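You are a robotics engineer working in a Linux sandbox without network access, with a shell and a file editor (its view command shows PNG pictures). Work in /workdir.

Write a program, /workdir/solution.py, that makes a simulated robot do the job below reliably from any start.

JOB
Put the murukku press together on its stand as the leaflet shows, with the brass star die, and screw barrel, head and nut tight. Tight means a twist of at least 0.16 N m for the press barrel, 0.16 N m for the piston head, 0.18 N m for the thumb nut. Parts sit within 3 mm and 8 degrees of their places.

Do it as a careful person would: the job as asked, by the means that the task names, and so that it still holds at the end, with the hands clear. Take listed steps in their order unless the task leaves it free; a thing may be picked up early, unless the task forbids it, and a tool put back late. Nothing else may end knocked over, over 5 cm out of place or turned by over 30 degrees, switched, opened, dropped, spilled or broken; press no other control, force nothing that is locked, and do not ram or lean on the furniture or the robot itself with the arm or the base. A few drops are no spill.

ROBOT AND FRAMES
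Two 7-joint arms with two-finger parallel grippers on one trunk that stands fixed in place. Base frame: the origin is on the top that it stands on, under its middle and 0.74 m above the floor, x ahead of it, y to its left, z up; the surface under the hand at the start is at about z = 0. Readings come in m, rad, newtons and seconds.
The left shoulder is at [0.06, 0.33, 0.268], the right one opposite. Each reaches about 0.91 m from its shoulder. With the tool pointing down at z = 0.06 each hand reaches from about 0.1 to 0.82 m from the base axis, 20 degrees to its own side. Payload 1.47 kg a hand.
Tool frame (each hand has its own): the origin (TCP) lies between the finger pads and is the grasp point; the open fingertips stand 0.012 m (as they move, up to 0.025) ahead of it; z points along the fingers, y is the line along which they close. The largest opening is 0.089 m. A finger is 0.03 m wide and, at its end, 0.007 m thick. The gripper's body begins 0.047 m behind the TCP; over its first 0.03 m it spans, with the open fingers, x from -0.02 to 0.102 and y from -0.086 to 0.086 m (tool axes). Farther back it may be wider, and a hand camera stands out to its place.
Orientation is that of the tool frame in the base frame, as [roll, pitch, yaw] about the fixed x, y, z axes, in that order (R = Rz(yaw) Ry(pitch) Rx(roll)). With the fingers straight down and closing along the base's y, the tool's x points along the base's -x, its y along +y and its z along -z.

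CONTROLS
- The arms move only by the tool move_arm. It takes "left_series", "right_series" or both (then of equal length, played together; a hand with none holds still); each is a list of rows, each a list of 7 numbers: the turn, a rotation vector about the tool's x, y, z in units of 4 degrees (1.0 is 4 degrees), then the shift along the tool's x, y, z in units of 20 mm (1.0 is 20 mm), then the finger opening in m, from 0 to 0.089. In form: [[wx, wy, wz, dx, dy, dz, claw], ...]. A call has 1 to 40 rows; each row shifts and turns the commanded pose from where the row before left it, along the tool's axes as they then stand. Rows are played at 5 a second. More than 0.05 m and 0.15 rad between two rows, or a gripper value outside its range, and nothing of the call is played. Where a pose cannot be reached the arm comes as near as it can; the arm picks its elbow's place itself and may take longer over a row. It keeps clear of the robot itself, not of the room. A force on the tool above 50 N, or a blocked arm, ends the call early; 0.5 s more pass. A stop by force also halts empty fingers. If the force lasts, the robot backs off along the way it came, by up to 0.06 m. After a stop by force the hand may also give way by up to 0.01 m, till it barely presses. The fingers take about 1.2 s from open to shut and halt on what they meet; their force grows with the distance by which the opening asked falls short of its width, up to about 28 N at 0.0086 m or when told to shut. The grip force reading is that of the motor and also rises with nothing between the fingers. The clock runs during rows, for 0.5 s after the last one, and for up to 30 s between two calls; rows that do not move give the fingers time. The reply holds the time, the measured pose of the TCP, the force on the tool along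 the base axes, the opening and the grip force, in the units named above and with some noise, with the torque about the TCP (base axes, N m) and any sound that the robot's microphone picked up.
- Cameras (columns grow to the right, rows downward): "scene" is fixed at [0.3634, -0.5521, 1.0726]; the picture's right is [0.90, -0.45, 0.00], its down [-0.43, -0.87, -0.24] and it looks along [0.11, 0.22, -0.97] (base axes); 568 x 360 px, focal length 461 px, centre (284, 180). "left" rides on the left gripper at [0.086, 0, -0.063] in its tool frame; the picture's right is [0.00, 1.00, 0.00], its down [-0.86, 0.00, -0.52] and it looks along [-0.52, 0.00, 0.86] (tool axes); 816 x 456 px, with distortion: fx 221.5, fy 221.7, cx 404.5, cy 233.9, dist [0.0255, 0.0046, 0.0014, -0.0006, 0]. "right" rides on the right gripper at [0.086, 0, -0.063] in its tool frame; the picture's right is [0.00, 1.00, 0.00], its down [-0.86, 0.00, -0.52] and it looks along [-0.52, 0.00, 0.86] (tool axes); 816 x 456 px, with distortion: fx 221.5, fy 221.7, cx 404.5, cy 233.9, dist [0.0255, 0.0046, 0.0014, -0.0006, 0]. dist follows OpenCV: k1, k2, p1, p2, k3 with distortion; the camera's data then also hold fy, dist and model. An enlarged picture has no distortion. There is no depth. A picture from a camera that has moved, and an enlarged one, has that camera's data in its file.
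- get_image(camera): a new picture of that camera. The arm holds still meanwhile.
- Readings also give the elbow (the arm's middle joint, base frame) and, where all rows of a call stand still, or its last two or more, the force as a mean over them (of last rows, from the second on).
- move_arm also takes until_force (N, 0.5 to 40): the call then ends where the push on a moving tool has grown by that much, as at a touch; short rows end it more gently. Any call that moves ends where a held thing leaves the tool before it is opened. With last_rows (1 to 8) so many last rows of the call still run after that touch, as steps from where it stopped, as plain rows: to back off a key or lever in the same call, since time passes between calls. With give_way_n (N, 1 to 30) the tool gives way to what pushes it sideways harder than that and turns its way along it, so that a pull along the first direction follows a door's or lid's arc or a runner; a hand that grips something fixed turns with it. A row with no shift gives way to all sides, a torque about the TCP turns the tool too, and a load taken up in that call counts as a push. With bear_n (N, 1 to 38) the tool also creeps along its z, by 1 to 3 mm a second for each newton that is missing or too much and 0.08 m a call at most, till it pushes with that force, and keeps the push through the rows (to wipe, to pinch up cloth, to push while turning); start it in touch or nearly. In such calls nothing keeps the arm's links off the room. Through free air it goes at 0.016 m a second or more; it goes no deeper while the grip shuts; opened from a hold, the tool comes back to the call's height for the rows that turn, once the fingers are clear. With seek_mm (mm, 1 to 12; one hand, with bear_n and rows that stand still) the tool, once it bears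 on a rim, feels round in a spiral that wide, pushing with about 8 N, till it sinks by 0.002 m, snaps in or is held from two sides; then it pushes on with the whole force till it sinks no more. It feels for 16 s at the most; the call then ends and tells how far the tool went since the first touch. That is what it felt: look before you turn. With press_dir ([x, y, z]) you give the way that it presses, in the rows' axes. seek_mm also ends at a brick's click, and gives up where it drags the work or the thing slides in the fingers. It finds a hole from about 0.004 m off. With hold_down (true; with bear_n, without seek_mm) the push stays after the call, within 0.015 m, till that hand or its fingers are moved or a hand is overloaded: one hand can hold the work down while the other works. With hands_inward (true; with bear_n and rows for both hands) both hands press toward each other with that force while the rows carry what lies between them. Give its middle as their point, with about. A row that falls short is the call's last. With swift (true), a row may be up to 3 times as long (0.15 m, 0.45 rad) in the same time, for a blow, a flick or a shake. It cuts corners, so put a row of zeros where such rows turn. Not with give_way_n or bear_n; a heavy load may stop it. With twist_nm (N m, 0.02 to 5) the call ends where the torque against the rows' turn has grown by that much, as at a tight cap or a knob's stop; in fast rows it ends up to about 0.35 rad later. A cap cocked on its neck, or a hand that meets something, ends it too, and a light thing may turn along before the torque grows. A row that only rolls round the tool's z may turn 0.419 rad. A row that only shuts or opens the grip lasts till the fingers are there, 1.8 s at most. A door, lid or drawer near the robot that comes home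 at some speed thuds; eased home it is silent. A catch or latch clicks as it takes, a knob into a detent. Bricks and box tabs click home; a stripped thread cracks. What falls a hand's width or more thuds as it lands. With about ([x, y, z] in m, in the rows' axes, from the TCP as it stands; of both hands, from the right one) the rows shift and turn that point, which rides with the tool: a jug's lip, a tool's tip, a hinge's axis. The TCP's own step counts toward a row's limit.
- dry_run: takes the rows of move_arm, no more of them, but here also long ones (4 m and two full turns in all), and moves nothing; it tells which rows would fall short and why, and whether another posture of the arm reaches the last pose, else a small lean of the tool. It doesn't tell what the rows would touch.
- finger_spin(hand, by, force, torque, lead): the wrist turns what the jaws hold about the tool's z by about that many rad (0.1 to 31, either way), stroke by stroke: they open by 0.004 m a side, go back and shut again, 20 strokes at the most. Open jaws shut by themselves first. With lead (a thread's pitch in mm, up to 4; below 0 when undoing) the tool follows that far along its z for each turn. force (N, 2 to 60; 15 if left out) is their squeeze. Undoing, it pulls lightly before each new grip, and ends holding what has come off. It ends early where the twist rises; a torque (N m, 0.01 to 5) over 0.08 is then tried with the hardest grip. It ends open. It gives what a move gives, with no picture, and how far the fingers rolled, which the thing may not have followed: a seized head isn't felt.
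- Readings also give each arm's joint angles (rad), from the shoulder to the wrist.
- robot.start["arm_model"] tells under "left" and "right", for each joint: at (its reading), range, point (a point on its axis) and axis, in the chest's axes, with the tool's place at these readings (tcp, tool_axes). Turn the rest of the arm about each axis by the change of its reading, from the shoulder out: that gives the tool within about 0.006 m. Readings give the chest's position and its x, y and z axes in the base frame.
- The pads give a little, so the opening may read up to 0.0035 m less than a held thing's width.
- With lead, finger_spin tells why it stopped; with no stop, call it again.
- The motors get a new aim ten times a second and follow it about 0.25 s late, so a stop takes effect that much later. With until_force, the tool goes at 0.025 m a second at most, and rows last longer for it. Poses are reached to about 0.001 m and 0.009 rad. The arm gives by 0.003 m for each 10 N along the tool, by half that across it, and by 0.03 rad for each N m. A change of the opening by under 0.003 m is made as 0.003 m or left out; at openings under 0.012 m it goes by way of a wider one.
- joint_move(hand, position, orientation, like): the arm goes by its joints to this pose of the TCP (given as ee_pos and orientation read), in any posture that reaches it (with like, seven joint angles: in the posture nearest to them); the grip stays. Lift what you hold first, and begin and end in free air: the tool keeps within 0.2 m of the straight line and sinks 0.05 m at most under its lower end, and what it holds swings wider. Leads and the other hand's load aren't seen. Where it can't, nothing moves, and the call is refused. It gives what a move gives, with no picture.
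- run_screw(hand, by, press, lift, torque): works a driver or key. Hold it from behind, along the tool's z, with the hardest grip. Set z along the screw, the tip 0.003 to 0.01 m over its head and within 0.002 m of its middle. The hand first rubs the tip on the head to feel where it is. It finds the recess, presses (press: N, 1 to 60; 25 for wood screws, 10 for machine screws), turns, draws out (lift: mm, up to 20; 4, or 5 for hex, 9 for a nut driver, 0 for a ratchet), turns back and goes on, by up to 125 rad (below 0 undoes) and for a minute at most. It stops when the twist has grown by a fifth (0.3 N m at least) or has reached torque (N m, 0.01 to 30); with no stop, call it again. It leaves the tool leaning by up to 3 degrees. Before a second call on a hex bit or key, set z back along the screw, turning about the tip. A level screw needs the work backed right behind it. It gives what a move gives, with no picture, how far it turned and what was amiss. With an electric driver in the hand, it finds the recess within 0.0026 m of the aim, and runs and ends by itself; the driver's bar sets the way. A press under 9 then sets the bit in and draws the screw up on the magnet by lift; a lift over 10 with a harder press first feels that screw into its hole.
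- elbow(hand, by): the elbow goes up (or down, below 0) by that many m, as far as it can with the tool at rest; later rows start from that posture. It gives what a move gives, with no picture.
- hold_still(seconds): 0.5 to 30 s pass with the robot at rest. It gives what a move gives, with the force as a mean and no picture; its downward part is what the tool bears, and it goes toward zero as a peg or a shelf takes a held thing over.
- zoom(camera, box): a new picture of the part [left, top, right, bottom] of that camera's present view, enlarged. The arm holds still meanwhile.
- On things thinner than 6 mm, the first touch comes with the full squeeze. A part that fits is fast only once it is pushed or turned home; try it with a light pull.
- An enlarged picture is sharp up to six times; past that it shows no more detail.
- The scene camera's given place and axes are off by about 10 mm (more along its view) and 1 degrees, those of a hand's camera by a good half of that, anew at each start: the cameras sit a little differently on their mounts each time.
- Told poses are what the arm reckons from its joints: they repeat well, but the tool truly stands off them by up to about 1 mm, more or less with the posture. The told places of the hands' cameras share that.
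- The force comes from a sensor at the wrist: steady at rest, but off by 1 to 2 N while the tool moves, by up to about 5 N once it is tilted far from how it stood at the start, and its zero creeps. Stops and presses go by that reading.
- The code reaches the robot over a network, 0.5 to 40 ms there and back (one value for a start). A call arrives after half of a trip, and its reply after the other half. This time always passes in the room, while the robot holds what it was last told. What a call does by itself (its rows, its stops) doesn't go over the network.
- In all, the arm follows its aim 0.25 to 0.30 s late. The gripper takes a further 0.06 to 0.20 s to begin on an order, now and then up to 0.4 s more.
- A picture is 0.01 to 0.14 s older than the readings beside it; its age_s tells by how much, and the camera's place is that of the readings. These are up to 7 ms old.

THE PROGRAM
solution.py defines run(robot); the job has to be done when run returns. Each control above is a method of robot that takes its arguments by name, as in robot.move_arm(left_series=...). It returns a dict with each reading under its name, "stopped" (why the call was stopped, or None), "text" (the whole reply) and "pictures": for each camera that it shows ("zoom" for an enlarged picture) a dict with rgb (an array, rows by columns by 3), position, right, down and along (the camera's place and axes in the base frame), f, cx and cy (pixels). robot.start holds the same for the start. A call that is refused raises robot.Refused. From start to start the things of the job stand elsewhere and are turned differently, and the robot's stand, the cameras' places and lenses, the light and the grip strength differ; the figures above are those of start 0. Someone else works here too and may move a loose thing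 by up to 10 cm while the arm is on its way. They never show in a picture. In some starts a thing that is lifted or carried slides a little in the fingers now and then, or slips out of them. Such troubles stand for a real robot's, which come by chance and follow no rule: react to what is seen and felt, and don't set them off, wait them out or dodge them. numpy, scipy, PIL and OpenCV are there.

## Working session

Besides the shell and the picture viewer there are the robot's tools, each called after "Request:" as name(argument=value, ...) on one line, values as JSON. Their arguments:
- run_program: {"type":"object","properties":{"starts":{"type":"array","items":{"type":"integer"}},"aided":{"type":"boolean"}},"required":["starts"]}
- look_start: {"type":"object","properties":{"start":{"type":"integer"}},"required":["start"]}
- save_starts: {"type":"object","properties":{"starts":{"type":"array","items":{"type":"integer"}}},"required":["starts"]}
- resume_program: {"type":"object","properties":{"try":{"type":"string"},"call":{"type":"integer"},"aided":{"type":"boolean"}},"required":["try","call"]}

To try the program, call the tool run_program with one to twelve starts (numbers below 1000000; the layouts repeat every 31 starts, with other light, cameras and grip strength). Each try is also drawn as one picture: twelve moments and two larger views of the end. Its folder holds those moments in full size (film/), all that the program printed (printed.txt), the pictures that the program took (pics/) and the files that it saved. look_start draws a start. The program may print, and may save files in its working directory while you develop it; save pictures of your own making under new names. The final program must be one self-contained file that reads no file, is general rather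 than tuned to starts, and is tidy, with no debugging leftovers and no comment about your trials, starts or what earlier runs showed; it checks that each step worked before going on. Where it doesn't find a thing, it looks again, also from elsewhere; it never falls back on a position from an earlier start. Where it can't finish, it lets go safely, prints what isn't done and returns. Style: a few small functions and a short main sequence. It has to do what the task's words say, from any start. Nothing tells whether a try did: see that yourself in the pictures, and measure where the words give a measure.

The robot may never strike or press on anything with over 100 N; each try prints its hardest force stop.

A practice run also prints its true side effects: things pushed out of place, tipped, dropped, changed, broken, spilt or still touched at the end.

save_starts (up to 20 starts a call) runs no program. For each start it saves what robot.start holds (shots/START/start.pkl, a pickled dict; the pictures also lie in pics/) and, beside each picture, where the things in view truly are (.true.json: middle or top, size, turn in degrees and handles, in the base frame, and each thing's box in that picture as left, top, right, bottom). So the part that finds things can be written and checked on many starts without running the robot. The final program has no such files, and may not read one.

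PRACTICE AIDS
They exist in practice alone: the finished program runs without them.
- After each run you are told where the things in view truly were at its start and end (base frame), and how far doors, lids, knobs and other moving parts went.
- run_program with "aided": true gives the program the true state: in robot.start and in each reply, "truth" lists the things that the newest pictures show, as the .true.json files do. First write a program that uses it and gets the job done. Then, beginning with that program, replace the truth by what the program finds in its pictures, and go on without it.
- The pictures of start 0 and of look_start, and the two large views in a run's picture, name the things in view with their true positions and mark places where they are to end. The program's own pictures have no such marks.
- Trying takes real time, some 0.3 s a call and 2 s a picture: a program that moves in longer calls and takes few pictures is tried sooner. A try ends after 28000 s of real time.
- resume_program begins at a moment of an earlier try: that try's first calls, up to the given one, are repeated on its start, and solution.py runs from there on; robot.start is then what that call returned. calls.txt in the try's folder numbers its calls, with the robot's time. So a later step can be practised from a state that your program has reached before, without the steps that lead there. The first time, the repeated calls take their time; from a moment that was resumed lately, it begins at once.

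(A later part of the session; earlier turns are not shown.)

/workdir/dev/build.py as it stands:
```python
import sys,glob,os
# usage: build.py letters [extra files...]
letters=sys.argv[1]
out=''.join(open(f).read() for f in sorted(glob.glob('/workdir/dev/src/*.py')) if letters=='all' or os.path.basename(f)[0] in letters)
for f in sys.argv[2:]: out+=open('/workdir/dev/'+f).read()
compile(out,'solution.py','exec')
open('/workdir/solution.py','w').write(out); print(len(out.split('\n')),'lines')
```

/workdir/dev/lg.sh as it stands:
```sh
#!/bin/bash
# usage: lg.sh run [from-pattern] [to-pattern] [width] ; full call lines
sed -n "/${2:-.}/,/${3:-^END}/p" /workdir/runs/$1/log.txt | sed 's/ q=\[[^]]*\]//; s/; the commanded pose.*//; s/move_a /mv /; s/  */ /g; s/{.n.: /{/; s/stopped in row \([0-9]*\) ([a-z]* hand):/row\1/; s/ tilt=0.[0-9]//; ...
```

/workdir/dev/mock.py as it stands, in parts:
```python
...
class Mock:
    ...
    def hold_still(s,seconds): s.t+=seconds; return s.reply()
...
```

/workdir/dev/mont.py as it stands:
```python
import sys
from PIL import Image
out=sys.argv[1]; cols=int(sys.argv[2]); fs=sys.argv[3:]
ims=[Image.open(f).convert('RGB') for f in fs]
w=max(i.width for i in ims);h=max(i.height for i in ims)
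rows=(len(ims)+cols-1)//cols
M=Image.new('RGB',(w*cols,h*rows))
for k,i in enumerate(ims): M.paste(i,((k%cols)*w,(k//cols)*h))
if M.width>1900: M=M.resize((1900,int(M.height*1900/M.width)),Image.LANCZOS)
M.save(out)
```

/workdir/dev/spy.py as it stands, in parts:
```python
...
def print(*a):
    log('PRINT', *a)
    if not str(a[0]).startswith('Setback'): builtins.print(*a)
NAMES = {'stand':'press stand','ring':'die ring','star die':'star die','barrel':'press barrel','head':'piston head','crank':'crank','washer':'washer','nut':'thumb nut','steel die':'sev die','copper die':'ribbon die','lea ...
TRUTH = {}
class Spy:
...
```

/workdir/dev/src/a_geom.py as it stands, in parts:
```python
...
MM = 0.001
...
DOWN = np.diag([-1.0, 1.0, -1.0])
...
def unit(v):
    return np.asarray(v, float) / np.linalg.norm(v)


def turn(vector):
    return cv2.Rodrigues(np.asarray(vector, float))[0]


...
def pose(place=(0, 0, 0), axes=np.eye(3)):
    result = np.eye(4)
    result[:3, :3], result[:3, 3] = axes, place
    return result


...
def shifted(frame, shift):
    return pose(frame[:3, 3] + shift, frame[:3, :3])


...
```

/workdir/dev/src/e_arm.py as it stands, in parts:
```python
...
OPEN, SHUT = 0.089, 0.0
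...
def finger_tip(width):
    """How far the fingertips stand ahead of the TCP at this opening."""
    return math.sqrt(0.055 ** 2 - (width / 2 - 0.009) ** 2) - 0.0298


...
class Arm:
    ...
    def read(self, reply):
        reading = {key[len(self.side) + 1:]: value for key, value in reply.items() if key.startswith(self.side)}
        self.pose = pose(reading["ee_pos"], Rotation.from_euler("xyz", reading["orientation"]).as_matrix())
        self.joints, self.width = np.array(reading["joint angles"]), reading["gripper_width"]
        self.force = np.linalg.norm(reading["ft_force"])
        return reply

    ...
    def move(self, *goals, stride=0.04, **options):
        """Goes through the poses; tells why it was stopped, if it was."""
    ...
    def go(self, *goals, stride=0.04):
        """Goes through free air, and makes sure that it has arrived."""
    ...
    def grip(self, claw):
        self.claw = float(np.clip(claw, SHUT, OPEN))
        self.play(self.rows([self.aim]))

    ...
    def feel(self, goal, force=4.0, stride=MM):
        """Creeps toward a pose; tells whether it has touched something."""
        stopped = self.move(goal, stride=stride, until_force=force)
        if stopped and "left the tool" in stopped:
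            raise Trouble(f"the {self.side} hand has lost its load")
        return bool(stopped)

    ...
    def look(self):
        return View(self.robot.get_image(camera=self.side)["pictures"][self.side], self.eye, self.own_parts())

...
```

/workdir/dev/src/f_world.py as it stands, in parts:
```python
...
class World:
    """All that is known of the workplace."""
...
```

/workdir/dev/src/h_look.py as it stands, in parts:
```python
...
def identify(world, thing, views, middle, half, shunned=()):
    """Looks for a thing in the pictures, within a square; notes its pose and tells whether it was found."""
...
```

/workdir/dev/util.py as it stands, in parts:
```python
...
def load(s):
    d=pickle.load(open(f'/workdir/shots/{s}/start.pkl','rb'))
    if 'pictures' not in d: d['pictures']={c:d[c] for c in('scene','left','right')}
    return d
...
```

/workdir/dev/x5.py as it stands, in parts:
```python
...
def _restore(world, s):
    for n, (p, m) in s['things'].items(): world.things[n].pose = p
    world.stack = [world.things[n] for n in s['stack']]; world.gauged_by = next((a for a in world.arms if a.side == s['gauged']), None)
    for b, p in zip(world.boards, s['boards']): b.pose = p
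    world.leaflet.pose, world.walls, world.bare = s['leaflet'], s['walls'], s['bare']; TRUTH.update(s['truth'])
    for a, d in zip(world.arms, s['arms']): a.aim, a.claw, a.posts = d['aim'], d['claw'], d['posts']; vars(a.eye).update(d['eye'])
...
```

```bash
cd /workdir; cat > dev/dr.sh <<'E'
#!/bin/bash
# compact story of a run
/workdir/dev/lg.sh "$1" "${2:-STEP -1}" "${3:-^END}" 200 | grep -e '^DROPPED' -e '^PRINT' -e '^====' -e '^END' -e '^> shove' -e '^> coax' -e '= inspect' -e '= identify.*False' -e '^> search' -e '^> pick' -e 'Error' | grep -v 'held thing left the tool [0-9]' | sed 's/PRINT Setback://; s/==== STEP/STEP/; s/ = inspect/ insp/; s/ yaw [-0-9.]*//; s/ = identify \(.*\) False.*/ noid/; s/^> //; s/ stand \[.*//; s/ real.*//; s/\(0\.[0-9][0-9][0-9]\)[0-9]/\1/g; s/0\././g; s/ True//; s/, / /g' | awk '{printf "%s%s", (/^DROP|^STEP/?"\n":"; "), $0}' | sed 's/\(; *noid\)\{3,\}/; noid+/g; s/; pick [a-z ]* \(l\|r\)[a-z]*/; P\1/g; s/search [a-z ]*;/S;/g' | cut -c1-${4:-600}; echo
E
chmod +x dev/dr.sh; dev/dr.sh 036_start14; dev/dr.sh 036_start7
```

```text
STEP -1 call 64;  insp barrel [.300 .414 .037] tilt 9.2 true [.3 .414 .037] tilt 90; Pl
STEP 0 ring in the stand call 86;  insp ring [.285 .204 .018] tilt 19.6 true [.285 .203 .018] tilt 21; Pr
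DROPPED ring from [.222 .123 .063] true [.227 .126 .008] tilt 0; S;  insp ring [.227 .126 .008 ] tilt .0 true [.227 .126 .008] tilt 0; Pr
STEP 1 star die in the ring call 152;  insp star die [.193 .331 .022] tilt .0 true [.193 .331 .022] tilt 0; Pr
DROPPED star die from [.197 .257 .079] true [.195 .286 .021] tilt 18; S;  insp star die [.195 .286 .023] tilt 18.0 true [.195 .286 .021] tilt 18; Pr;  the fingers have missed the star die.;  noid;  insp star die False lost true [.28 .314 .013] tilt 0; S;  insp star die [.281 .314 .013] tilt .0 true [.28 .314 .013] tilt 0; Pl;  the fingers have missed the star die.;  insp star die [.281 .315 .013] tilt .0 true [.28 .315 .013] tilt 0; Pl;  the fingers have missed the star die.;  insp star die [.281 .316 .013] tilt .0 true [.28 .316 .013] tilt 0; Pl;  the fingers have missed the star die.;  insp 


STEP -1 call 41;  insp barrel [.210 .058 .037] tilt 9.3 true [.212 .06 .037] tilt 90; Pr
STEP 0 ring in the stand call 62;  insp ring [.369 -.071 .02 ] tilt .0 true [.371 -.07 .02] tilt 0; Pr
STEP 1 star die in the ring call 94;  insp star die [.210 -.079 .022] tilt .0 true [.211 -.079 .022] tilt 0; Pr
STEP 2 barrel screwed in call 120;  insp barrel [.369 .131 .047] tilt .0 true [.37 .133 .048] tilt 0; Pr
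STEP 3 head screwed on call 204;  insp head [.727 -.414 .039] tilt 84.5 true [.729 -.413 .04] tilt 84; Pr;  insp head [.428 -.509 .065] tilt .0 true [.43 -.51 .065] tilt 0; Pr
STEP 4 crank on the square call 311;  insp crank [.591 -.461 .035 ] tilt .0 true [.593 -.463 .035] tilt 0; Pr
DROPPED crank from [.423 -.295 .213] true [.735 -.339 .017] tilt 89; S;  noid;  insp crank [.732 -.340 .017] tilt 89.0 true [.735 -.339 .017] tilt 89; Pr;  insp crank [.384 -.488 .011 ] tilt 88.9 true [.387 -.49 .01] tilt 88; Pr;  insp crank [.406 -.484 .023 ] tilt .0 true [.408 -.486 .023] tilt 0; Pr
DROPPED crank from [.423 -.289 .213] true [.523 -.312 .01] tilt 88; S;  insp crank [.521 -.313 .011] tilt 84.9 true [.523 -.312 .01] tilt 88; Pr;  insp crank [.427 -.473 .023 ] tilt .0 true [.43 -.474 .023] tilt 0; Pr
DROPPED crank from [.422 -.294 .213] true [.717 -.309 .013] tilt 101; S;  noid;  insp crank [.716 -.309 .014] tilt 103.3 true [.717 -.309 .013] tilt 101; Pr;  insp crank [.413 -.468 .011] tilt 89.3 true [.416 -.469 .01] tilt 88; Pr;  insp crank [.428 -.472 .023 ] tilt .0 true [.43 -.473 .023] tilt 0; Pr
STEP 5 washer on the stud call 560;  insp washer [.654 -.531 .022] tilt .0 true [.656 -.532 .023] tilt 0; Pr
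DROPPED washer from [.501 -.332 .220] true [.468 -.359 .002] tilt 0; S;  insp washer [.466 -.358 .004] tilt 9.7 true [.468 -.359 .002] tilt 0; shove washer;  the washer is out of reach.;  insp washer [.466 -.358 .004] tilt 9.6 true [.468 -.359 .002] tilt 0; shove washer;  the washer is out of reach.;  insp washer [.466 -.357 .001] tilt .0 true [.468 -.359 .002] tilt 0; Pr;  the fingers have missed the washer.;  insp washer [.466 -.347 .004] tilt 14.3 true [.468 -.348 .002] tilt 0; shove washer;  the washer is out of reach.;  insp washer [.465 -.347 .004] tilt 13.8 true [.468 -.348 .002] tilt 0
```

```bash
cd /workdir && dev/dr.sh 036_start9 "STEP -1" "^END" 420; dev/dr.sh 036_start10 "STEP -1" "^END" 420
```

```text
STEP -1 call 58;  insp barrel [.385 .403 .037] tilt 9.4 true [.386 .402 .037] tilt 90; Pl
STEP 0 ring in the stand call 78;  insp ring [.389 .264 .02 ] tilt .0 true [.39 .264 .02] tilt 0; Pl;  the fingers have missed the ring.;  noid;  insp ring False lost true [.346 .308 .02] tilt 0; S;  insp ring [.345 .308 .02 ] tilt .0 true [.346 .308 .02] tilt 0; Pl
DROPPED ring from [.248 -.071 .070] true [.249 -.073 .025] tilt 0; S;  insp ring [.249 -.073 .029 ] tilt .0 true [.249 -.073 .025] tilt 0; Pl
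STEP 1 star die in the ring call 170;  insp star die [.270 .329 .022] tilt .0 true [.271 .329 .022] tilt 0; Pl
STEP 2 barrel screwed in call 197;  insp barrel [.354 .061 .047] tilt .0 true [.354 .061 .048] tilt 0; Pr
STEP 3 head screwed on call 285;  insp head [.351 -.261 .039] tilt 84.8 true [.352 -.26 .04] tilt 84; Pr
DROPPED head from [.396 -.124 .139] true [.38 -.171 .065] tilt 0; S;  insp head [.379 -.171 .065] tilt .0 true [.38 -.171 .065] tilt 0; Pr
DROPPED head from [.315 -.122 .268] true [.382 .162 .028] tilt 84; S; noid+;  insp head [.382 .162 .027] tilt 82.6 true [.382 .162 .028] tilt 84; Pl;  insp head [.355 .061 .065] tilt .0 true [.355 .061 .065] tilt 0; Pr
STEP 4 crank on the square call 481;  insp crank [.275 -.236 .035 ] tilt .0 true [.275 -.236 .035] tilt 0; Pl
DROPPED crank from [.272 -.266 .164 ] true [.269 -.264 .035] tilt 0; S;  insp crank [.269 -.263 .035 ] tilt .0 true [.269 -.264 .035] tilt 0; Pl
DROPPED crank from [.251 -.07 .213] true [.052 .239 .01] tilt 88; S; noid+;  insp crank [.051 .239 .012] tilt 86.1 true [.052 .239 .01] tilt 88; Pr;  insp crank [.051 .239 .011] tilt 88.9 true [.052 .239 .01] tilt 88; shove crank; S;  insp crank [.051 .239 .012] tilt 86.2 true [.052 .239 .01] tilt 88; Pr;  insp crank [.308 .057 .010] tilt 88.5 true [.307 .055 .01] tilt 88; Pl;  insp crank [.411 .007 .023 ] tilt .0 tr
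DROPPED crank from [.257 -.065 .219] true [.197 .137 .01] tilt 88; S;  insp crank [.196 .137 .010] tilt 89.7 true [.197 .137 .01] tilt 88; Pr;  insp crank [.272 .106 .023 ] tilt .0 true [.274 .107 .023] tilt 0; Pr
STEP 5 washer on the stud call 779;  insp washer [.266 -.352 .022] tilt .0 true [.267 -.353 .023] tilt 0; Pr
DROPPED washer from [.248 -.068 .208] true [.251 -.071 .157] tilt 7; S;  noid;  insp washer [.259 -.131 .032 ] tilt 9.0 true [.251 -.071 .157] tilt 7; shove washer; S;  noid;  noid;  insp washer False lost true [.251 -.071 .157] tilt 7; S; noid+;  insp washer False lost true [.251 -.071 .157] tilt 7; S; noid+;  insp washer False lost true [.251 -.071 .157] tilt 7; S;  noid;  noid;  insp washer False lost true [.251 -


STEP -1 call 57;  insp barrel [.400 .379 .037] tilt 9.1 true [.4 .38 .037] tilt 90; Pl
STEP 0 ring in the stand call 78;  insp ring [.405 .267 .02 ] tilt .0 true [.405 .268 .02] tilt 0; Pl;  the fingers have missed the ring.;  noid;  insp ring False lost true [.347 .325 .02] tilt 0; S;  insp ring [.348 .324 .02 ] tilt .0 true [.347 .325 .02] tilt 0; Pl
DROPPED ring from [.282 -.074 .069] true [.247 -.024 .008] tilt 0; S;  insp ring [.247 -.023 .008 ] tilt .0 true [.247 -.024 .008] tilt 0; Pl
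DROPPED ring from [.298 -.095 .069] true [.291 -.083 .03] tilt 10; S;  insp ring [.291 -.082 .029 ] tilt .0 true [.291 -.083 .03] tilt 10; Pl;  the ring does not go into its place.;  insp ring [.413 -.027 .008 ] tilt .0 true [.413 -.028 .008] tilt 0; Pl
STEP 1 star die in the ring call 304;  insp star die [.270 .298 .022] tilt .0 true [.27 .299 .022] tilt 0; Pl
DROPPED star die from [.247 .216 .098] true [.271 .267 .024] tilt 3; S;  insp star die [.271 .268 .022] tilt .0 true [.271 .267 .024] tilt 3;  insp star die [.271 .267 .022] tilt .0 true [.271 .267 .024] tilt 3; Pr
STEP 2 barrel screwed in call 377;  insp barrel [.353 .063 .047] tilt .0 true [.353 .064 .048] tilt 0; Pr
STEP 3 head screwed on call 465;  insp head [.408 -.322 .039] tilt 83.4 true [.409 -.322 .04] tilt 84; Pr;  noid;  insp head False lost true [.553 -.325 .065] tilt 0; S;  noid;  insp head False lost true [.553 -.325 .065] tilt 0; S; noid+;  the head is nowhere in sight.; S;  noid;  noid;  insp head False lost true [.553 -.325 .065] tilt 0; S;  noid;  insp head False lost true [.553 -.325 .065] tilt 0; S; noid+;  the 
STEP 4 crank on the square call 1085;  insp crank [.432 -.478 .029] tilt 9.7 true [.433 -.478 .03] tilt 11; Pr
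DROPPED crank from [.460 -.478 .091] true [.452 -.504 .023] tilt 0; S;  insp crank [.451 -.504 .023 ] tilt .0 true [.452 -.504 .023] tilt 0; Pr
STEP 5 washer on the stud call 1150;  insp washer [.294 -.412 .022] tilt .0 true [.295 -.413 .023] tilt 0; Pr
STEP 6 nut screwed on call 1181;  insp nut [.399 -.241 .019 ] tilt .0 true [.4 -.241 .019] tilt 0; Pr; PRINT The press is put together and tight.; END
```

```bash
cd /workdir && dev/lg.sh 036_start14 'pick star die left' '^END' 170 | grep -e until_force -e 'g=2' -e last_look -e TROUBLE | head -24; dev/lg.sh 036_start14 'DROPPED star' 'pick star die left' 170 | grep -A8 'fit last_look'
```

```text
> last_look star die left
 fit last_look star die 1.00 [-0.0006 0.0004 0. 0. 0. 0.0135]
 #232 mv l {12, until_force: 6} t=442 p=[0.281 0.3147 0.0448] tilt=25.0 yaw=175 f=[0.8 -0.2 -0.2] tq=[0.05 0.1 0. ] w=0.0564 g=0 
 #233 mv l {24, until_force: 2} t=446 p=[0.2814 0.3152 0.0379] tilt=25.0 yaw=175 f=[1. 0.1 0.3] tq=[0.03 0.09 0.02] w=0.0564 g=0 row16 FORCE
< TROUBLE in pick star die : the fingers have missed the star die
> last_look star die left
 fit last_look star die 1.00 [-0.0004 0.0004 0. -0. 0. 0.0069]
 #249 mv l {12, until_force: 6} t=480 p=[0.2807 0.3149 0.0452] tilt=24.9 yaw=-166 f=[0.5 -0.2 -0.2] tq=[0.05 0.07 -0.01] w=0.0569 g=0 
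 #250 mv l {24, until_force: 2} t=483 p=[0.2805 0.3148 0.0377] tilt=24.9 yaw=-166 f=[1.1 -0.2 0.9] tq=[0.07 0.06 -0.02] w=0.0569 g=0 row15 FORCE
< TROUBLE in pick star die : the fingers have missed the star die
> last_look star die left
 fit last_look star die 1.00 [-0.0007 0.0001 0. -0. 0. -0.0035]
 #266 mv l {12, until_force: 6} t=516 p=[0.2803 0.3155 0.0444] tilt=25.0 yaw=-166 f=[0.6 -0.4 -0.1] tq=[0.07 0.07 -0.03] w=0.0569 g=0 
 #267 mv l {24, until_force: 2} t=520 p=[0.2803 0.3157 0.0378] tilt=25.0 yaw=-166 f=[0.3 -0.3 0. ] tq=[0.06 0.05 -0.01] w=0.0569 g=0 row14 FORCE
< TROUBLE in pick star die : the fingers have missed the star die
> last_look star die left
 fit last_look star die 1.00 [-0.0006 0.0001 0. -0. 0. 0.0224]
 #283 mv l {12, until_force: 6} t=553 p=[0.2804 0.3162 0.0442] tilt=24.9 yaw=-165 f=[0.1 -0.3 -0.2] tq=[0.05 0.01 -0.02] w=0.0569 g=0 
 #284 mv l {24, until_force: 2} t=556 p=[0.2796 0.3159 0.0381] tilt=24.9 yaw=-165 f=[0.4 -0.3 0. ] tq=[0.06 0.04 -0.02] w=0.0569 g=0 row15 FORCE
< TROUBLE in pick star die : the fingers have missed the star die
 fit last_look star die 1.00 [-0.0004 -0.0014 0. 0. 0. 0.0571]
 #192 mv r {1} t=366 p=[0.2027 0.2759 0.0808] tilt=12.6 yaw=105 f=[0.3 0. -0.1] tq=[0.01 0.03 0. ] w=0.0624 g=0 
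 #193 mv r {14, until_force: 6} t=370 p=[0.198 0.2832 0.0404] tilt=12.6 yaw=105 f=[-0.4 -0.4 -0.1] tq=[0.03 -0.06 -0.03] w=0.0624 g=0 
 #194 mv r {1} t=372 p=[0.1975 0.2832 0.0403] tilt=12.6 yaw=105 f=[-0.6 0.3 -0.3] tq=[-0.03 -0.07 -0.01] w=0.0000 g=19 
 #195 mv r {1} t=373 p=[0.1972 0.2834 0.0404] tilt=12.6 yaw=105 f=[-0.4 0.4 -0.3] tq=[-0.05 -0.06 -0.01] w=0.0631 g=0 
 #196 mv r {5} t=375 p=[0.2046 0.2699 0.1095] tilt=12.7 yaw=105 f=[-0.6 0.2 0. ] tq=[-0.04 -0.08 -0.02] w=0.0631 g=0 
< TROUBLE in pick star die : the fingers have missed the star die
PRINT Setback: the fingers have missed the star die.
> recover
```

```bash
cd /workdir && dev/lg.sh 036_start14 'pick star die left' '^END' 170 | grep -A2 -e 'until_force: 2' | head -12; grep -h "star die pitch\|washer pitch" runs/03[34]_start0/printed.txt | cut -c1-130 | head -40; cd dev; ls ../runs/036_start14/pics | grep zoom.png | tail -3 | tr '\n' ' '; python mont.py o.png 2 $(ls ../runs/036_start14/pics/*zoom.png | tail -2)
```

```text
 #233 mv l {24, until_force: 2} t=446 p=[0.2814 0.3152 0.0379] tilt=25.0 yaw=175 f=[1. 0.1 0.3] tq=[0.03 0.09 0.02] w=0.0564 g=0 row16 FORCE
 #234 mv l {1} t=448 p=[0.2843 0.3142 0.0423] tilt=24.4 yaw=175 f=[1. -2.1 12.9] tq=[-0.02 0.01 0.01] w=0.0000 g=17 
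 #235 mv l {1} t=450 p=[0.2843 0.3142 0.0423] tilt=24.4 yaw=175 f=[0.5 -0.1 -0.1] tq=[0.04 0.07 0.01] w=0.0571 g=0 
--
 #250 mv l {24, until_force: 2} t=483 p=[0.2805 0.3148 0.0377] tilt=24.9 yaw=-166 f=[1.1 -0.2 0.9] tq=[0.07 0.06 -0.02] w=0.0569 g=0 row15 FORCE
 #251 mv l {1} t=485 p=[0.2835 0.3155 0.0432] tilt=24.6 yaw=-166 f=[1.5 0.3 10.6] tq=[0.08 0.05 -0.02] w=0.0029 g=4 
 #252 mv l {1} t=487 p=[0.2834 0.3158 0.0427] tilt=24.6 yaw=-166 f=[0.6 -0.3 -0.2] tq=[0.05 0.08 -0.01] w=0.0569 g=0 
--
 #267 mv l {24, until_force: 2} t=520 p=[0.2803 0.3157 0.0378] tilt=25.0 yaw=-166 f=[0.3 -0.3 0. ] tq=[0.06 0.05 -0.01] w=0.0569 g=0 row14 FORCE
 #268 mv l {1} t=522 p=[0.2841 0.3158 0.0428] tilt=24.6 yaw=-166 f=[1.6 -1.4 10.6] tq=[0.02 -0.1 -0.03] w=0.0000 g=0 
 #269 mv l {1} t=524 p=[0.2838 0.3158 0.0427] tilt=24.7 yaw=-166 f=[0.3 -0.5 -0.1] tq=[0.08 0.04 -0.03] w=0.0571 g=0 
--
star die pitch 0 short 1.5 push 0.0 off 0: z0 -1.8 z1 -0.5 w 48.4 g 2 f 3.7 -> w 47.6 z 0.001 tilt 0 
star die pitch 0 short 3.0 push 0.0 off 0: z0 -1.4 z1 0.1 w 48.4 g 5 f 4.8 -> w 45.5 z 0.001 tilt 0 STOP
star die pitch 0 short 1.5 push 1.5 off 0: z0 -1.5 z1 -0.5 w 48.4 g 3 f 9.7 -> w 47.3 z 0.001 tilt 0 STOP
star die pitch 0 short 3.0 push 1.5 off 0: z0 -1.9 z1 -0.7 w 48.4 g 5 f 7.4 -> w 48.4 z 0.039 tilt 0 
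star die pitch 0 short 9.0 push 0.0 off 0: z0 -1.7 z1 -0.4 w 48.1 g 27 f 2.2 -> w 39.3 z 0.001 tilt 0 STOP
star die pitch 15 short 1.5 push 0.0 off 0: z0 -2.1 z1 -0.7 w 48.4 g 2 f 3.0 -> w 48.1 z 0.042 tilt 0 
star die pitch 15 short 9.0 push 0.0 off 0: z0 -1.6 z1 -0.6 w 48.1 g 24 f 4.3 -> w 48.1 z 0.042 tilt 0 
star die pitch 30 short 9.0 push 0.0 off 0: z0 -1.8 z1 -0.7 w 48.1 g 22 f 3.1 -> w 48.1 z 0.042 tilt 0 
star die pitch 45 short 1.5 push 0.0 off 0: z0 -1.3 z1 -0.5 w 48.4 g 3 f 2.8 -> w 48.1 z 0.041 tilt 0 
star die pitch 45 short 9.0 push 0.0 off 0: z0 -1.7 z1 -0.4 w 48.1 g 24 f 2.2 -> w 48.1 z 0.041 tilt 0 
star die pitch -30 short 3.0 push 0.0 off 0: z0 -1.7 z1 -0.6 w 48.4 g 5 f 2.4 -> w 48.1 z 0.042 tilt 0 
star die pitch 20 short 60.0 push 0.0 off -2: z0 -2.2 z1 0.0 w 0.0 g 23 f 6.4 -> w 0.0 z 0.001 tilt 0 
star die pitch 20 short 60.0 push 0.0 off 0: z0 -1.3 z1 -0.3 w 49.1 g 27 f 4.1 -> w 49.1 z 0.042 tilt 0 
star die pitch 20 short 60.0 push 0.0 off 2: z0 -0.9 z1 0.3 w 48.1 g 27 f 3.0 -> w 48.1 z 0.041 tilt 0 
star die pitch 20 short 60.0 push 0.0 off 4: z0 -0.3 z1 1.1 w 48.1 g 26 f 3.3 -> w 48.1 z 0.042 tilt 0 
star die pitch 35 short 60.0 push 0.0 off -2: z0 -2.7 z1 -1.8 w 48.1 g 27 f 2.8 -> w 48.1 z 0.041 tilt 0 
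star die pitch 35 short 60.0 push 0.0 off 0: z0 -1.4 z1 -0.5 w 48.1 g 27 f 2.7 -> w 48.1 z 0.042 tilt 0 
star die pitch 35 short 60.0 push 0.0 off 2: z0 -0.3 z1 0.7 w 48.1 g 27 f 3.0 -> w 48.1 z 0.041 tilt 0 
star die pitch 35 short 60.0 push 0.0 off 4: z0 0.8 z1 1.6 w 48.1 g 27 f 3.0 -> w 48.1 z 0.042 tilt 0 
star die pitch -25 short 60.0 push 0.0 off -2: z0 -2.5 z1 -1.2 w 48.1 g 27 f 2.5 -> w 48.1 z 0.042 tilt 0 
star die pitch -25 short 60.0 push 0.0 off 0: z0 -1.6 z1 -0.5 w 48.1 g 27 f 2.8 -> w 48.1 z 0.042 tilt 0 
star die pitch -25 short 60.0 push 0.0 off 2: z0 -0.8 z1 0.3 w 48.1 g 27 f 2.8 -> w 48.1 z 0.042 tilt 0 
star die pitch -25 short 60.0 push 0.0 off 4: z0 0.1 z1 1.3 w 48.1 g 27 f 2.3 -> w 48.1 z 0.042 tilt 0 
washer pitch 20 short 60.0 push 0.0 off -2: z0 -2.2 z1 -2.3 w 0.0 g 23 f -0.9 -> w 0.0 z 0.002 tilt 0 
washer pitch 20 short 60.0 push 0.0 off 0: z0 -1.5 z1 -1.2 w 20.8 g 28 f 0.5 -> w 20.8 z 0.042 tilt 0 
washer pitch 20 short 60.0 push 0.0 off 2: z0 -0.8 z1 -0.5 w 20.8 g 28 f 2.0 -> w 20.8 z 0.042 tilt 0 
washer pitch 20 short 60.0 push 0.0 off 4: z0 -0.1 z1 0.1 w 20.8 g 28 f 0.7 -> w 20.8 z 0.042 tilt 0 
washer pitch 35 short 60.0 push 0.0 off -2: z0 -0.7 z1 -0.5 w 20.8 g 28 f 0.8 -> w 20.8 z 0.043 tilt 0 
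washer pitch 35 short 60.0 push 0.0 off 0: z0 0.4 z1 0.6 w 20.8 g 28 f 0.6 -> w 20.8 z 0.042 tilt 0 
washer pitch 35 short 60.0 push 0.0 off 2: z0 1.6 z1 1.8 w 20.8 g 28 f 0.7 -> w 20.8 z 0.043 tilt 0 
washer pitch 35 short 60.0 push 0.0 off 4: z0 2.9 z1 3.1 w 20.8 g 28 f 0.7 -> w 20.8 z 0.043 tilt 2 
washer pitch -25 short 60.0 push 0.0 off -2: z0 -1.8 z1 -1.6 w 20.8 g 28 f 0.7 -> w 20.8 z 0.042 tilt 3 
washer pitch -25 short 60.0 push 0.0 off 0: z0 -1.0 z1 -0.7 w 20.8 g 29 f 0.8 -> w 20.8 z 0.043 tilt 0 
washer pitch -25 short 60.0 push 0.0 off 2: z0 -0.2 z1 0.1 w 20.8 g 28 f 0.8 -> w 20.8 z 0.042 tilt 0 
washer pitch -25 short 60.0 push 0.0 off 4: z0 0.5 z1 0.8 w 20.8 g 28 f 1.1 -> w 20.8 z 0.043 tilt 0 
311_zoom.png 314_zoom.png 318_zoom.png 
```

View /workdir/dev/o.png

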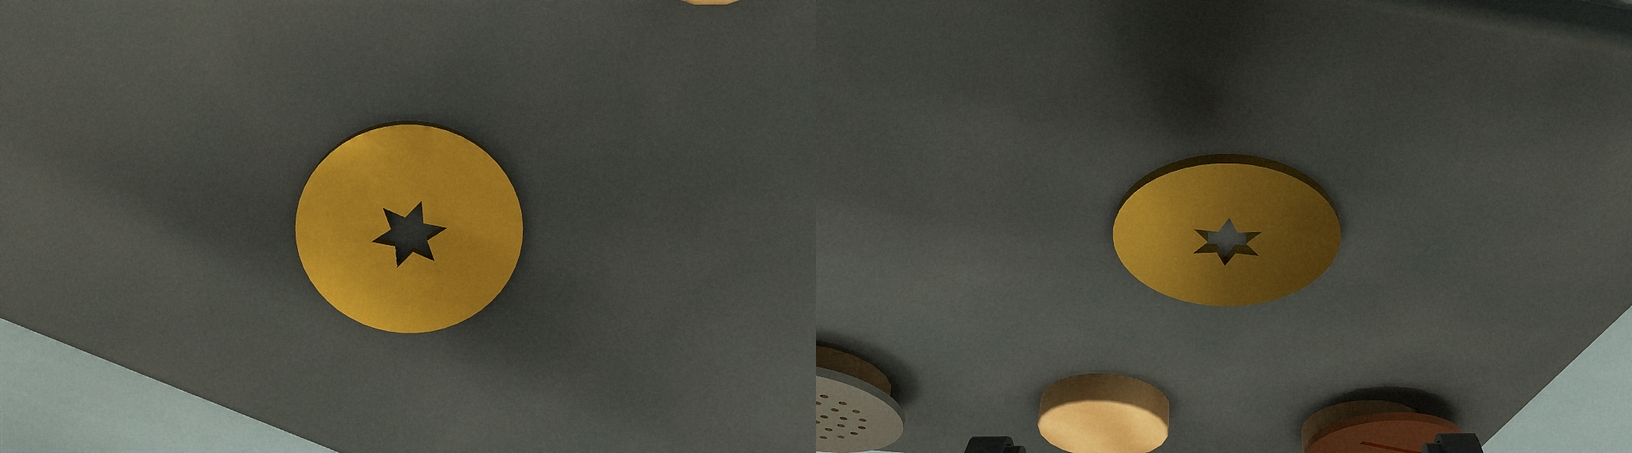

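```bash
cd /workdir && sed -n '31,60p' dev/x6.py; cat > dev/x8.py <<'E'

def resume_world(robot, d, first):
    robot.n, s = _pickle.load(open(d + '/ck.pkl', 'rb'))[first]
    robot.start = _pickle.load(open(d + '/start.pkl', 'rb')); _pickle.dump(robot.start, open('start.pkl', 'wb'))
    world = World(robot); r = robot.hold_still(seconds=0.5)
    for a in world.arms: a.read(r)
    _restore(world, s)
    for a in world.arms: a.aim, a.claw = a.pose, min(OPEN, a.width)
    return world

def graze(arm, thing, pitch, short, push, yaw, off, ground, home=None):
    width = thing.waists[0][2]
    t = TRUTH[NAMES[thing.name]]; c = np.array(t['centre']) * (1, 1, 0) + ground * Z
    if t['tilt'] > 3 and t['tilt'] < 177: builtins.print('tilted', t); return 'T'
    axes = turn(yaw * Z) @ turn(math.radians(pitch) * Y) @ DOWN
    corner = axes @ (math.copysign(0.015, -axes[2, 0]), 0, finger_tip(width))
    inward = unit(axes[:, 2] * (1, 1, 0))
    tool = pose(c - corner - off * inward, axes)
    arm.claw = width + 0.007
    arm.go(shifted(arm.aim, 0.01 * Z), shifted(tool, 0.03 * Z)); arm.go(shifted(tool, 0.006 * Z))
    arm.feel(shifted(tool, -0.006 * Z), 2, 0.5 * MM)
    if push: arm.move(shifted(arm.aim, -push * Z))
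    arm.grip(max(0, width - short)); w0 = arm.width; f0 = arm.force
    s = arm.move(shifted(arm.aim, 0.04 * Z), stride=0.008)
    held = arm.width > width - 0.003
    if held: arm.move(shifted(arm.aim, 0.04 * X), arm.aim, stride=0.03)
    arm.look(); t = TRUTH[NAMES[thing.name]]; ok = t['centre'][2] > ground + 0.015
    if ok: arm.go(shifted(tool, 0.004 * Z + (0 if home is None else (home - c) * (1, 1, 0))), stride=0.012)
    arm.grip(width + 0.012); arm.go(shifted(arm.aim, 0.04 * Z)); arm.look()
    return ('ok' if ok else 'pop' if w0 < width - 0.003 else 'lost') + '(%.0f)' % f0

def run(robot):
    global T0
    T0 = _time.time(); robot = Spy(robot)
    world = resume_world(robot, '/workdir/runs/036_start14', 1); arm = world.arms[0]; die = world.things['star die']
    arm.look(); yaw = math.radians(180)
    home = np.array((0.283, 0.318, 0))
    for pitch in (25, 12, 40, 55):
        for short, push in ((0.06, 0), (0.004, 0), (0.06, 0.002), (0.004, 0.002)):
            builtins.print(pitch, short, push, [graze(arm, die, pitch, short, push, yaw, off * MM, 0.012, home) for off in (-1, 2, 5)])
E
python dev/build.py all spy.py x5.py x8.py; grep -n "#23[01] " runs/036_start14/log.txt | cut -c1-200; python - <<'E'
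import sys; sys.path.insert(0,'/workdir/dev')
from util import *
S=pickle.load(open('/workdir/runs/036_start14/shots.pkl','rb'))
for s in S:
    if s['tag'].startswith('last_look star'): print(s['n'],s['pose'][:3,:3].round(2).tolist())
E
```

```text
def run(robot):
    global T0
    T0 = _time.time(); robot = Spy(robot)
    try:
        world = resume_world(robot, '/workdir/runs/032_start0', 1)
        for name in ('star die', 'washer'):
            die = world.things[name]; arm = fetch(world, die); put_down(world, arm)
            yaw = bearing(arm.aim[:3, 0]) + math.pi
            for pitch, short, push, off in VARIANTS:
                try: graze(world, arm, die, pitch, short * MM, push * MM, yaw, off * MM)
                except Trouble as e: builtins.print(e); arm.aim = arm.pose; arm.grip(0.06)
    except Exception:
        log(_tb.format_exc()); builtins.print(_tb.format_exc()[-600:])
VARIANTS = [(p, 60, 0, o) for p in (20, 35, -25) for o in (-2, 0, 2, 4)]
2178 lines
293:  #230 zoom left pic52
295:  #231 move_a l {'n': 1} t=439 p=[0.2977 0.3137 0.0749] tilt=25.1 yaw=175 f=[ 0.5 -0.4 -0.1] tq=[ 0.06  0.07 -0.01] w=0.0564 g=0 q=[-0.8 -0.2  0.9  2.7  0.2  1.1 -0.2] 
162 [[0.97, 0.18, -0.17], [0.17, -0.98, -0.03], [-0.18, 0.0, -0.98]]
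191 [[0.24, -0.96, -0.1], [-0.95, -0.26, 0.19], [-0.21, 0.05, -0.98]]
230 [[0.91, -0.08, -0.41], [-0.07, -1.0, 0.03], [-0.42, 0.0, -0.91]]
247 [[0.88, 0.24, -0.41], [0.21, -0.97, -0.1], [-0.42, 0.0, -0.91]]
264 [[0.88, 0.25, -0.4], [0.23, -0.97, -0.1], [-0.42, 0.0, -0.91]]
281 [[0.88, 0.26, -0.41], [0.24, -0.97, -0.11], [-0.42, 0.0, -0.91]]
```

```bash
cd /workdir && sed -i 's/for pitch in (25, 12, 40, 55)/for pitch in (-25, 25, 12, 40)/' dev/x8.py && python dev/build.py all spy.py x5.py x8.py
```

```text
2178 lines
```

Request:
resume_program(try="036_start14", call=231, aided=true)

```text
start 14: the program crashed; ended at 600 s after 142 calls; force stops 0; side effects: none; picture: runs/037_start14/film.png
truly, at the start (base frame, m): press stand middle [0.2, -0.046, 0.011], turned -175.0 degrees; die ring middle [0.285, 0.203, 0.018], turned -47.0 degrees; star die middle [0.193, 0.331, 0.022], turned -87.0 degrees; crank middle [0.366, -0.402, 0.035], turned 120.0 degrees; washer middle [0.228, -0.364, 0.023], turned -92.0 degrees; press barrel middle [0.3, 0.414, 0.037], turned -124.0 degrees; piston head middle [0.363, -0.229, 0.038], turned 96.0 degrees; thumb nut middle [0.292, -0.432, 0.007], turned -91.0 degrees; murukku press leaflet middle [0.518, 0.097, 0.133], turned -84.0 degrees; crank board middle [0.285, -0.305, 0.011], turned -92.0 degrees; ribbon die middle [0.197, 0.251, 0.022], turned -87.0 degrees; die board middle [0.243, 0.333, 0.011], turned -87.0 degrees
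truly, at the end (base frame, m): press stand middle [0.2, -0.046, 0.011], turned -175.0 degrees; die ring middle [0.201, -0.046, 0.025], turned -74.0 degrees; star die middle [0.283, 0.318, 0.013], turned -56.0 degrees; crank middle [0.366, -0.402, 0.035], turned 120.0 degrees; washer middle [0.228, -0.364, 0.023], turned -92.0 degrees; press barrel middle [0.322, 0.071, 0.048], turned -57.0 degrees; piston head middle [0.363, -0.229, 0.038], turned 96.0 degrees; thumb nut middle [0.292, -0.432, 0.007], turned -91.0 degrees; die board middle [0.243, 0.333, 0.011], turned -87.0 degrees; ribbon die middle [0.202, 0.247, 0.022], turned -99.0 degrees; sev die middle [0.189, 0.411, 0.022], turned -87.0 degrees; murukku press leaflet middle [0.518, 0.097, 0.133], turned -84.0 degrees
-25 0.06 0 ['ok(4)', 'ok(4)', 'ok(4)']
-25 0.004 0 ['lost(4)', 'ok(4)', 'ok(4)']
-25 0.06 0.002 ['ok(11)', 'ok(12)', 'lost(12)']
-25 0.004 0.002 ['ok(11)', 'ok(11)', 'ok(11)']
Traceback (most recent call last):
  File "solution.py", line 2177, in run
    builtins.print(pitch, short, push, [graze(arm, die, pitch, short, push, yaw, off * MM, 0.012, home) for off in (-1, 2, 5)])
                                        ~~~~~^^^^^^^^^^^^^^^^^^^^^^^^^^^^^^^^^^^^^^^^^^^^^^^^^^^^^^^^^^
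  File "solution.py", line 2157, in graze
    arm.go(shifted(arm.aim, 0.01 * Z), shifted(tool, 0.03 * Z)); arm.go(shifted(tool, 0.006 * Z))
    ~~~~~~^^^^^^^^^^^^^^^^^^^^^^^^^^^^^^^^^^^^^^^^^^^^^^^^^^^^^
  File "solution.py", line 618, in go
    raise Trouble(f"the {self.side} arm fell short")
<run_path>.Trouble: the left arm fell short
```

```bash
cd /workdir; ls; ls dev dev/src; wc -l dev/src/*.py; ls runs | tail -20
```

```text
dev
pics
runs
shots
solution.py
start0
dev:
a.png
b.png
base0.py
build.py
dr.sh
ed.py
kin0.py
lg.sh
m0.png
m0.txt
m1.png
m1.txt
m2.png
m3.png
mock.py
mont.py
o.png
pairs_barrel.pkl
pairs_head.pkl
pairs_nut.pkl
pairs_ring.pkl
pairs_stardie.pkl
pairs_washer.pkl
rw.py
sm.sh
spy.py
src
src_v1
src_v2
src_v3
strips.pkl
t1.py
t10.py
t11.py
t12.py
t13.py
t14.py
t15.py
t16.py
t2.py
t20.py
t21.py
t22.py
t23.py
t24.py
t25.py
t26.py
t27.py
t28.py
t29.py
t3.py
t30.py
t31.py
t32.py
t33.py
t34.py
t35.py
t36.py
t37.py
t38.py
t39.py
t4.py
t40.py
t41.py
t5.py
t6.py
t7.py
t8.py
t9.py
tab.py
tab.txt
tab2.py
util.py
x0.py
x1.py
x2.py
x3.py
x4.py
x5.py
x6.py
x7.py
x8.py

dev/src:
a_geom.py
b_parts.py
c_view.py
d_fit.py
e_arm.py
f_world.py
g_find.py
h_look.py
i_grasp.py
j_build.py
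k_main.py
  131 dev/src/a_geom.py
   75 dev/src/b_parts.py
   98 dev/src/c_view.py
  141 dev/src/d_fit.py
  225 dev/src/e_arm.py
  179 dev/src/f_world.py
  199 dev/src/g_find.py
  229 dev/src/h_look.py
  269 dev/src/i_grasp.py
  395 dev/src/j_build.py
   67 dev/src/k_main.py
 2008 total
032_start13
032_start18
032_start4
032_start6
032_start8
033_start0
034_start0
035_start1
035_start11
035_start12
035_start20
035_start23
035_start4
035_start5
035_start8
036_start10
036_start14
036_start7
036_start9
037_start14
```

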